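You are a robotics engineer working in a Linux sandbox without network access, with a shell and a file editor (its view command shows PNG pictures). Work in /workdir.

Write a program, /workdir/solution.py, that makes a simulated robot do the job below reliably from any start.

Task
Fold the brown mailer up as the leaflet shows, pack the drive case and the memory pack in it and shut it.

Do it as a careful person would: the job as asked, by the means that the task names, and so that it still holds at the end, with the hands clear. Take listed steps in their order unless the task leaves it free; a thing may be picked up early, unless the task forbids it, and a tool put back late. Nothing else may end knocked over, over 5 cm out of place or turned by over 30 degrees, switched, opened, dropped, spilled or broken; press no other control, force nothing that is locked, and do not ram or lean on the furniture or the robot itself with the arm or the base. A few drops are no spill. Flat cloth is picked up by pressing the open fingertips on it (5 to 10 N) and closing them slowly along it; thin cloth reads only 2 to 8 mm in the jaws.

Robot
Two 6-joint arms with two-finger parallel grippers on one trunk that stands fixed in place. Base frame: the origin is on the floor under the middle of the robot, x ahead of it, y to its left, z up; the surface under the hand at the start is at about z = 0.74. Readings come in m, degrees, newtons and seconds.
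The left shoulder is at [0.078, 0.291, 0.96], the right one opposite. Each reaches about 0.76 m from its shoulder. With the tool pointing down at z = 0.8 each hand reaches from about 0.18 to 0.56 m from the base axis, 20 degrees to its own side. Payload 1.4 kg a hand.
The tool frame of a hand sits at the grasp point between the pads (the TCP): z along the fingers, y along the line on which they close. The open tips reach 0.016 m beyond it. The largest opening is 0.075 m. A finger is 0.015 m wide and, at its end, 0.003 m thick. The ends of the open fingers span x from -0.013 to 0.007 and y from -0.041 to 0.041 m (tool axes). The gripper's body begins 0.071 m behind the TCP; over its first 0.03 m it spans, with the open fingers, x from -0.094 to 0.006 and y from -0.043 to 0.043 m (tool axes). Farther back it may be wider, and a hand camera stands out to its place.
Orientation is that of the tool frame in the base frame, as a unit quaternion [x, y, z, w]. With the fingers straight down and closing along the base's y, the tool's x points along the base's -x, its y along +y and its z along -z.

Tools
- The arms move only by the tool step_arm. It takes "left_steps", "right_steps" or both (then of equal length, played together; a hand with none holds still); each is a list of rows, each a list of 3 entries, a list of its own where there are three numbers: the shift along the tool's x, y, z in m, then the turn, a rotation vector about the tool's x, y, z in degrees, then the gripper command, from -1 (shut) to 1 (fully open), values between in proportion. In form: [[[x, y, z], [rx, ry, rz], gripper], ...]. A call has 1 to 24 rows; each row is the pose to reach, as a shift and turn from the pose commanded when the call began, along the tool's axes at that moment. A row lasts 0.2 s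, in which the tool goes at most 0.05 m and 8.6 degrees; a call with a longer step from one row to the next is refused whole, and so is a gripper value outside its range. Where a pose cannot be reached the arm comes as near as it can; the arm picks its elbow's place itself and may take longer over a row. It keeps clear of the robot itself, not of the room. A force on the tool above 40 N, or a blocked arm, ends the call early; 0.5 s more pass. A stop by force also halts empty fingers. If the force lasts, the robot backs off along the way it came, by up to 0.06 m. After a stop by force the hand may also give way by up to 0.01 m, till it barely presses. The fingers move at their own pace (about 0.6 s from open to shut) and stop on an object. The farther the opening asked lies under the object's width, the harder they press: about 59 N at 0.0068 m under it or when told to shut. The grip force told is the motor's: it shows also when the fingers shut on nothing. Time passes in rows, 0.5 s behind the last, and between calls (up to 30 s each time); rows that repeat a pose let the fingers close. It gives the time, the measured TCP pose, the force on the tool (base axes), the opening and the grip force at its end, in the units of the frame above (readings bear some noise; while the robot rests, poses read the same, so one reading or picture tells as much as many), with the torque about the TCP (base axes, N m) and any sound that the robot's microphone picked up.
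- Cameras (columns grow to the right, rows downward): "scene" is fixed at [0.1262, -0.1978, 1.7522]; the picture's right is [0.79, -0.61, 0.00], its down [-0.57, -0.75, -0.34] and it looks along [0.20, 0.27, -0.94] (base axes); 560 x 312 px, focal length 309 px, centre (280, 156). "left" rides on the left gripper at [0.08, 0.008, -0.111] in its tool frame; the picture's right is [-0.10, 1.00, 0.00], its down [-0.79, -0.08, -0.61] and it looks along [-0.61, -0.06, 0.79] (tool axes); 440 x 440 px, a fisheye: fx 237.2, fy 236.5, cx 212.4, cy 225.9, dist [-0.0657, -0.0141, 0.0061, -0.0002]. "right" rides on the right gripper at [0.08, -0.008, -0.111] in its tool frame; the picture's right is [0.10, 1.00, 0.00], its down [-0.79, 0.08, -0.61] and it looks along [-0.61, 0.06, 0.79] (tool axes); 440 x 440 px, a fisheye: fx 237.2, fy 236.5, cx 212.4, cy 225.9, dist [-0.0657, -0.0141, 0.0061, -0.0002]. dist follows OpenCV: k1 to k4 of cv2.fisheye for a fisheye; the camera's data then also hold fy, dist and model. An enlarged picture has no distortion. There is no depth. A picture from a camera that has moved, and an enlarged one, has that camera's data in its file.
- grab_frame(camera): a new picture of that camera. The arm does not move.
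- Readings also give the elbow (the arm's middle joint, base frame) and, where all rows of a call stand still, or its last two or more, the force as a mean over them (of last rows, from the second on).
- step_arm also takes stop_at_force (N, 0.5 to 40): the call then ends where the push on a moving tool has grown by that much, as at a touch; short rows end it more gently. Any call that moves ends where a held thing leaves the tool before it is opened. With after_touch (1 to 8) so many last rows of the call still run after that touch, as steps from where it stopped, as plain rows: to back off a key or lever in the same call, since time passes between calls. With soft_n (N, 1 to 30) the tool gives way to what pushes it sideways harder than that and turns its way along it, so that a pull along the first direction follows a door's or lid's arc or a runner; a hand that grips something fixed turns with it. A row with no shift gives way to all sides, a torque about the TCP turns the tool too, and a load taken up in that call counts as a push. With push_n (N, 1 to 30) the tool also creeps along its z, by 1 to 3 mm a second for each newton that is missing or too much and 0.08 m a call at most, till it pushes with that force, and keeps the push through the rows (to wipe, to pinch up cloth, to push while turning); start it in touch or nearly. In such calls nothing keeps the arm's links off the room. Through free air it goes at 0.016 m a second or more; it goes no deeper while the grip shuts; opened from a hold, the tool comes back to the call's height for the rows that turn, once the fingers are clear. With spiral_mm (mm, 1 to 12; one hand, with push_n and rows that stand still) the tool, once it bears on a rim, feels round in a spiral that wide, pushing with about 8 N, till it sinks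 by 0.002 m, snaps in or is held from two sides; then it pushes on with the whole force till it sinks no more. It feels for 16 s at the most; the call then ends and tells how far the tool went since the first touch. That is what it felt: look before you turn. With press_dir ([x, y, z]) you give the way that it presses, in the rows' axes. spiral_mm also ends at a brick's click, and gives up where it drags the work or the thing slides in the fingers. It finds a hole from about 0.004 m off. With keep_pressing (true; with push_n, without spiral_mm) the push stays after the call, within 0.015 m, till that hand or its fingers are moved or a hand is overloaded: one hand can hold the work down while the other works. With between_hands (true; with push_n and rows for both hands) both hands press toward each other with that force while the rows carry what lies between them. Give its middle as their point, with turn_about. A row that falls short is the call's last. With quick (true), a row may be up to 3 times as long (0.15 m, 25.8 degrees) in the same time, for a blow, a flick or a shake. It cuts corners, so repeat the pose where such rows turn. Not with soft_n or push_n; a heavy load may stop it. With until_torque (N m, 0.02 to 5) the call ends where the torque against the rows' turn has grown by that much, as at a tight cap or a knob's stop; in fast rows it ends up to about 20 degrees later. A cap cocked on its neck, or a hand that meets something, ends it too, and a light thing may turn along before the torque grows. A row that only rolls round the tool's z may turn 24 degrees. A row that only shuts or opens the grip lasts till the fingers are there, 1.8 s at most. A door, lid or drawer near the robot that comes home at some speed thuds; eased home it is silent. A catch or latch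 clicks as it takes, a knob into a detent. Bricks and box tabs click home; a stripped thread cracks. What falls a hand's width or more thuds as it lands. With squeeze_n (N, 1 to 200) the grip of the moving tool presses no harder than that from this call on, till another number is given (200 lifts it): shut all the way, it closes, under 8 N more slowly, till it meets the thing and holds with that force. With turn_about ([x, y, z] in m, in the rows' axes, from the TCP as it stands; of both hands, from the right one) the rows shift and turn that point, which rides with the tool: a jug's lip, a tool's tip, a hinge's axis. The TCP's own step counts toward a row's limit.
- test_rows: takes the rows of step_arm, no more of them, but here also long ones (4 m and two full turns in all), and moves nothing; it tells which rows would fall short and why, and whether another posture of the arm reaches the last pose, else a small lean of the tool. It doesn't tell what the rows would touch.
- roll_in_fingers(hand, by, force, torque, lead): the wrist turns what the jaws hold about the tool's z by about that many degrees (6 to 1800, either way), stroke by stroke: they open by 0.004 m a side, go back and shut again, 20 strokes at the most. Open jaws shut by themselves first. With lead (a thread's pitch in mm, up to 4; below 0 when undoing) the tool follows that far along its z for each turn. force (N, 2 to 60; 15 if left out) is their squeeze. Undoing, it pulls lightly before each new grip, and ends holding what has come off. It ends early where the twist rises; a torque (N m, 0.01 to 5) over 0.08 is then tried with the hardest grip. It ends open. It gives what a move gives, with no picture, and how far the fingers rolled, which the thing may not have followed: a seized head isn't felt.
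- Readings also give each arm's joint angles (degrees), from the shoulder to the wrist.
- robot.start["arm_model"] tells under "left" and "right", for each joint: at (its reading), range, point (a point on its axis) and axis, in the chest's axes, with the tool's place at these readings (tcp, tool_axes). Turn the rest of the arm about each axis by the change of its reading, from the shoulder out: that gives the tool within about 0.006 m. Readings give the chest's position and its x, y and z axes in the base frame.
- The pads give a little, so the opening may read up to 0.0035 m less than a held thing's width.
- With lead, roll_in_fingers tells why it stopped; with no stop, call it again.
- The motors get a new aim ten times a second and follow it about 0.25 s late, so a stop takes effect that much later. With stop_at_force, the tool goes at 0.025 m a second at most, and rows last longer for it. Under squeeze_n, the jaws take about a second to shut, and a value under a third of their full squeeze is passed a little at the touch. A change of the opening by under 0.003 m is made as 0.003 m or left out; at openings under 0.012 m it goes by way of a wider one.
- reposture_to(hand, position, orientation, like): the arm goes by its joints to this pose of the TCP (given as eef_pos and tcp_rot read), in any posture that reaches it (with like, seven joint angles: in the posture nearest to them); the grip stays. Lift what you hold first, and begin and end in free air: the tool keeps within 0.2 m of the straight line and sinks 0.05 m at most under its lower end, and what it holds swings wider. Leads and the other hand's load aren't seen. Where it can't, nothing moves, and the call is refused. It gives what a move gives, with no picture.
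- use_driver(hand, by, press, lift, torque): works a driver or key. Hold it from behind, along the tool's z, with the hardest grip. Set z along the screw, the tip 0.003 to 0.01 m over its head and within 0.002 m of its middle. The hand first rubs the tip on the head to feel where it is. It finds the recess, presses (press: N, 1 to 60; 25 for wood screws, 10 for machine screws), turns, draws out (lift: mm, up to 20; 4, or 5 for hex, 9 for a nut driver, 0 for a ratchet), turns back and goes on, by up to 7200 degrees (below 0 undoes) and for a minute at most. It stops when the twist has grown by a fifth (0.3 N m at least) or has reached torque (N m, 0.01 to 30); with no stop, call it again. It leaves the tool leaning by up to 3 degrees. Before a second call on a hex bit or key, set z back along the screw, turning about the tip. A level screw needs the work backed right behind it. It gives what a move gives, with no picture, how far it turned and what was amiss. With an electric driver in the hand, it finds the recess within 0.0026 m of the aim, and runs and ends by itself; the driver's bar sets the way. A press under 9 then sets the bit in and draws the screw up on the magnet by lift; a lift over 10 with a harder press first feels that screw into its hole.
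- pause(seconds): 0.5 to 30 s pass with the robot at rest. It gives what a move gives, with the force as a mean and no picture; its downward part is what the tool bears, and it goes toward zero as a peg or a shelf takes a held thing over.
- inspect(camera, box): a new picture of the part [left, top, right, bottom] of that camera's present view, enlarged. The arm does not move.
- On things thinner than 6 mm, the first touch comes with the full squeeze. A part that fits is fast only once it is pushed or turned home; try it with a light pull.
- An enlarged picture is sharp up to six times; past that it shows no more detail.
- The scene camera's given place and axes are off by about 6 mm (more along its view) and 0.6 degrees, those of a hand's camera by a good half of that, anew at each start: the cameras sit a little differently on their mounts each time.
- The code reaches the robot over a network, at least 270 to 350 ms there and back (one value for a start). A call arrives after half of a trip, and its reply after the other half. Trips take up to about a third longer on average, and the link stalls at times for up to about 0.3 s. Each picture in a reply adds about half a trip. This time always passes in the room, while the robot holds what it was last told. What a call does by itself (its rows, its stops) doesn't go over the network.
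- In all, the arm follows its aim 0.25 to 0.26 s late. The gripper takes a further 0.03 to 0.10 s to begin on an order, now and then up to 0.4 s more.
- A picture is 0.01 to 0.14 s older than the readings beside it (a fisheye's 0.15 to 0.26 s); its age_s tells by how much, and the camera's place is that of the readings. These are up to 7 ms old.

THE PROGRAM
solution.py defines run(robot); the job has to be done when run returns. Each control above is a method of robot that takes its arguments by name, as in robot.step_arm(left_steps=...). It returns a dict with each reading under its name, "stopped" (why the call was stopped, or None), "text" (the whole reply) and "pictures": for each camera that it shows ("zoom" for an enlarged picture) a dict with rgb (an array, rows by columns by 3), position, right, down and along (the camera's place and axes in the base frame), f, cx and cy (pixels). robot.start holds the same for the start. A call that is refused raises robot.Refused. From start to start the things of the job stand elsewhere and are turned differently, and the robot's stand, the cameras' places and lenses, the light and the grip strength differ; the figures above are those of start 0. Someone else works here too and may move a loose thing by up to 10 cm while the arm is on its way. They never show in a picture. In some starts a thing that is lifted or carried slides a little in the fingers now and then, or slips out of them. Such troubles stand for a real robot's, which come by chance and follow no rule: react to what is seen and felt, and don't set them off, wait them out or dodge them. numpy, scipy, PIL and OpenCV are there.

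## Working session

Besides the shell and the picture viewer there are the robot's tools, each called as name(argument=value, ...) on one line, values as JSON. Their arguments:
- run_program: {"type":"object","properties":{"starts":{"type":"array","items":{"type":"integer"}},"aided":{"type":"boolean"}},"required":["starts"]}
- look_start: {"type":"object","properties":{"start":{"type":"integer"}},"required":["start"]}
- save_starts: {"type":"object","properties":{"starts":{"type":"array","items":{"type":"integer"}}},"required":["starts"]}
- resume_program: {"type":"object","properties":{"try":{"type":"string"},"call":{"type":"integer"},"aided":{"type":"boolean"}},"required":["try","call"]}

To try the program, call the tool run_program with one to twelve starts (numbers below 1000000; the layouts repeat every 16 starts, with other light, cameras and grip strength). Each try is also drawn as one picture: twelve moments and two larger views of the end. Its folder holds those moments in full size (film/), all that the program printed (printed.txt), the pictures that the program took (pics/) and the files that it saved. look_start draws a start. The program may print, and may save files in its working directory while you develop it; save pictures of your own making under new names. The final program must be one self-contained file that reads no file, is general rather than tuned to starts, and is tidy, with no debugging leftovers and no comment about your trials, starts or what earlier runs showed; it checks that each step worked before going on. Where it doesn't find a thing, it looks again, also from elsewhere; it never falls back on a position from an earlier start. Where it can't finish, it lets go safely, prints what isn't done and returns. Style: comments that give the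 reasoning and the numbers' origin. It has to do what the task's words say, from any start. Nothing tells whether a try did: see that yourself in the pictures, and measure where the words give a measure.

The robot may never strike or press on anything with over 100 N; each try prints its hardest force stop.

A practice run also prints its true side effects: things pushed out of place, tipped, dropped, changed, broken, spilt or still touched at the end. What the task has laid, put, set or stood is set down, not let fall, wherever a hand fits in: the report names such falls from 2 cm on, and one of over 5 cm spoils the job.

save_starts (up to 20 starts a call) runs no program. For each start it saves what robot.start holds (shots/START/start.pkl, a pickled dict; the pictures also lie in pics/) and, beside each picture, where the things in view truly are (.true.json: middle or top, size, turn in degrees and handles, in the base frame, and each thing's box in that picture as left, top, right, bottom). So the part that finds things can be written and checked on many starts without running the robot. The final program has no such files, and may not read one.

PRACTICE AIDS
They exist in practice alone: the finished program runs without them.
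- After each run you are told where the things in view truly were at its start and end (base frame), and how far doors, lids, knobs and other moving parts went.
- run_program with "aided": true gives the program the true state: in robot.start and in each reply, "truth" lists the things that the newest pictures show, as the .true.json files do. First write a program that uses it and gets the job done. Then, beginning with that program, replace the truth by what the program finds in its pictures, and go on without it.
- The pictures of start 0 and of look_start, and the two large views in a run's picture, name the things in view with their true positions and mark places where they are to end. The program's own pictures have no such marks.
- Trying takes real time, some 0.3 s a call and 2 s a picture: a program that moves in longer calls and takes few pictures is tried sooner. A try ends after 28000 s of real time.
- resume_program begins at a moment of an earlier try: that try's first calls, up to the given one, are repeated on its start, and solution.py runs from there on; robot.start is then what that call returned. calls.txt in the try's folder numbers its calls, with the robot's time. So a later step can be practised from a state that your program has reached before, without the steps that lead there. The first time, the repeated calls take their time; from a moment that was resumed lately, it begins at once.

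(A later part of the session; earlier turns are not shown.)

```bash
cd /workdir && grep -h "wing[LR]:" runs/083_*/out.txt | cut -c1-150; grep -h "Sides.ears" runs/083_*/out.txt | grep -o "[bf]e[LR]:[^ ]*" | tr '\n' ' '; grep -h "Walls.run" runs/083_start9/out.txt | cut -c1-170
```

```text
L32 Lid.run+8 [420.1  -6.1   1. ] err [ 0.7 -0.3  0.5] lid:3(+2) wingL:86(-2) q 0.84 | wingL=88
L34 Lid.run+15 [419.7  -4.4   2.4] err [-0.8  1.3  0.5] lid:5(+3) flap:44(+5) wingL:118(+30) q 0.79 | flap=40 wingR=1
L35 Lid.run+19 [422.1  -4.8   1.6] err [ 1.4  1.7 -0.7] lid:6(+3) flap:38(-1) wingR:78(-9) q 0.84 | wingR=87
L36 Lid.run+23 [421.6  -4.6   1.7] err [-0.1  1.   0.3] lid:23(+4) flap:121(+98) wingL:67(-21) wingR:79(-8) q 0.76 | lid=19 flap=22
L32 Lid.run+8 [421.1  -6.2   1.4] err [ 0.2 -0.4  0.2] lid:2(+2) wingL:88(-0) q 0.85 | wingL=88
L32 Lid.run+8 [419.   -4.5   1.1] err [ 0.6 -0.3  0.5] lid:2(+2) wingL:91(+3) q 0.86 | wingL=88
L34 Lid.run+15 [421.   -4.1   0.2] err [-1.3  0.   0.2] lid:2(+2) flap:43(-1) wingL:75(-13) q 0.86 | flap=44
L35 Lid.run+19 [422.1  -4.2   0.3] err [0.7 0.5 0.4] lid:1(+3) flap:46(-1) wingR:88(+0) q 0.81 | wingR=88
L36 Lid.run+23 [421.1  -2.5   0.3] err [-0.3  2.2  0.4] lid:23(+4) flap:119(+64) wingL:68(-20) wingR:85(-3) q 0.88 | lid=19 flap=54
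beL:89(+7) feL:69(-15) beR:86(+3) feR:80(-4) beL:89(+3) feL:75(-9) beR:88(+3) feR:80(-3) beL:88(+4) feL:73(-12) beR:83(+2) feR:80(-3) beL:88(+4) feL:88(+4) beR:87(+2) feR:82(-2) beL:86(+2) feL:70(-13) beR:83(+1) feR:79(-5) beL:84(+1) feL:85(+1) beR:83(+1) feR:79(-5) L3 Walls.run+5 [330.7  -2.6 -29.8] err [-2.7  2.  -0. ]  q 0.94 | 
L4 Walls.run+8 [330.7  -3.4 -29.9] err [-2.7  1.2 -0. ] innerL:14(+1) q 0.9 | topL=4 innerL=12
L5 Walls.run+14 [332.7  -0.  -28.5] err [ 1.1 -0.6  0.5] floor:10(+1) innerL:11(-2) q 0.82 | 
L6 Walls.run+18 [338.8   2.4 -26.5] err [ 1.2  0.6 -0. ] floor:14(+0) front:31(+0) q 0.85 | front=30 back=0 lid=1
L7 Walls.run+24 [340.9  -0.1 -24.3] err [-0.5 -1.2  0.2] front:30(-1) back:28(+0) q 0.89 | back=28 lid=1
L9 Walls.run+30 [362.6   1.5 -22.9] err [-0.8  0.1 -0.1] front:31(-0) q 0.78 | 
L10 Walls.run+32 [363.6   2.1 -22.9] err [-0.2  0.8  0.2] front:86(-2) feL:-13(-1) feR:-12(+1) q 0.75 | front=87 feL=-13 feR=-13
L11 Walls.run+36 [364.    0.6 -23. ] err [ 1.  -0.7  0.1] back:26 q 0.87 | 
L12 Walls.run+39 [363.4   1.4 -22.8] err [ 0.6 -0.   0.3] front:89(+2) back:88(+1) beL:-12(-1) beR:-11(+0) q 0.91 | back=87 lid=2 beL=-11 beR=-11
```

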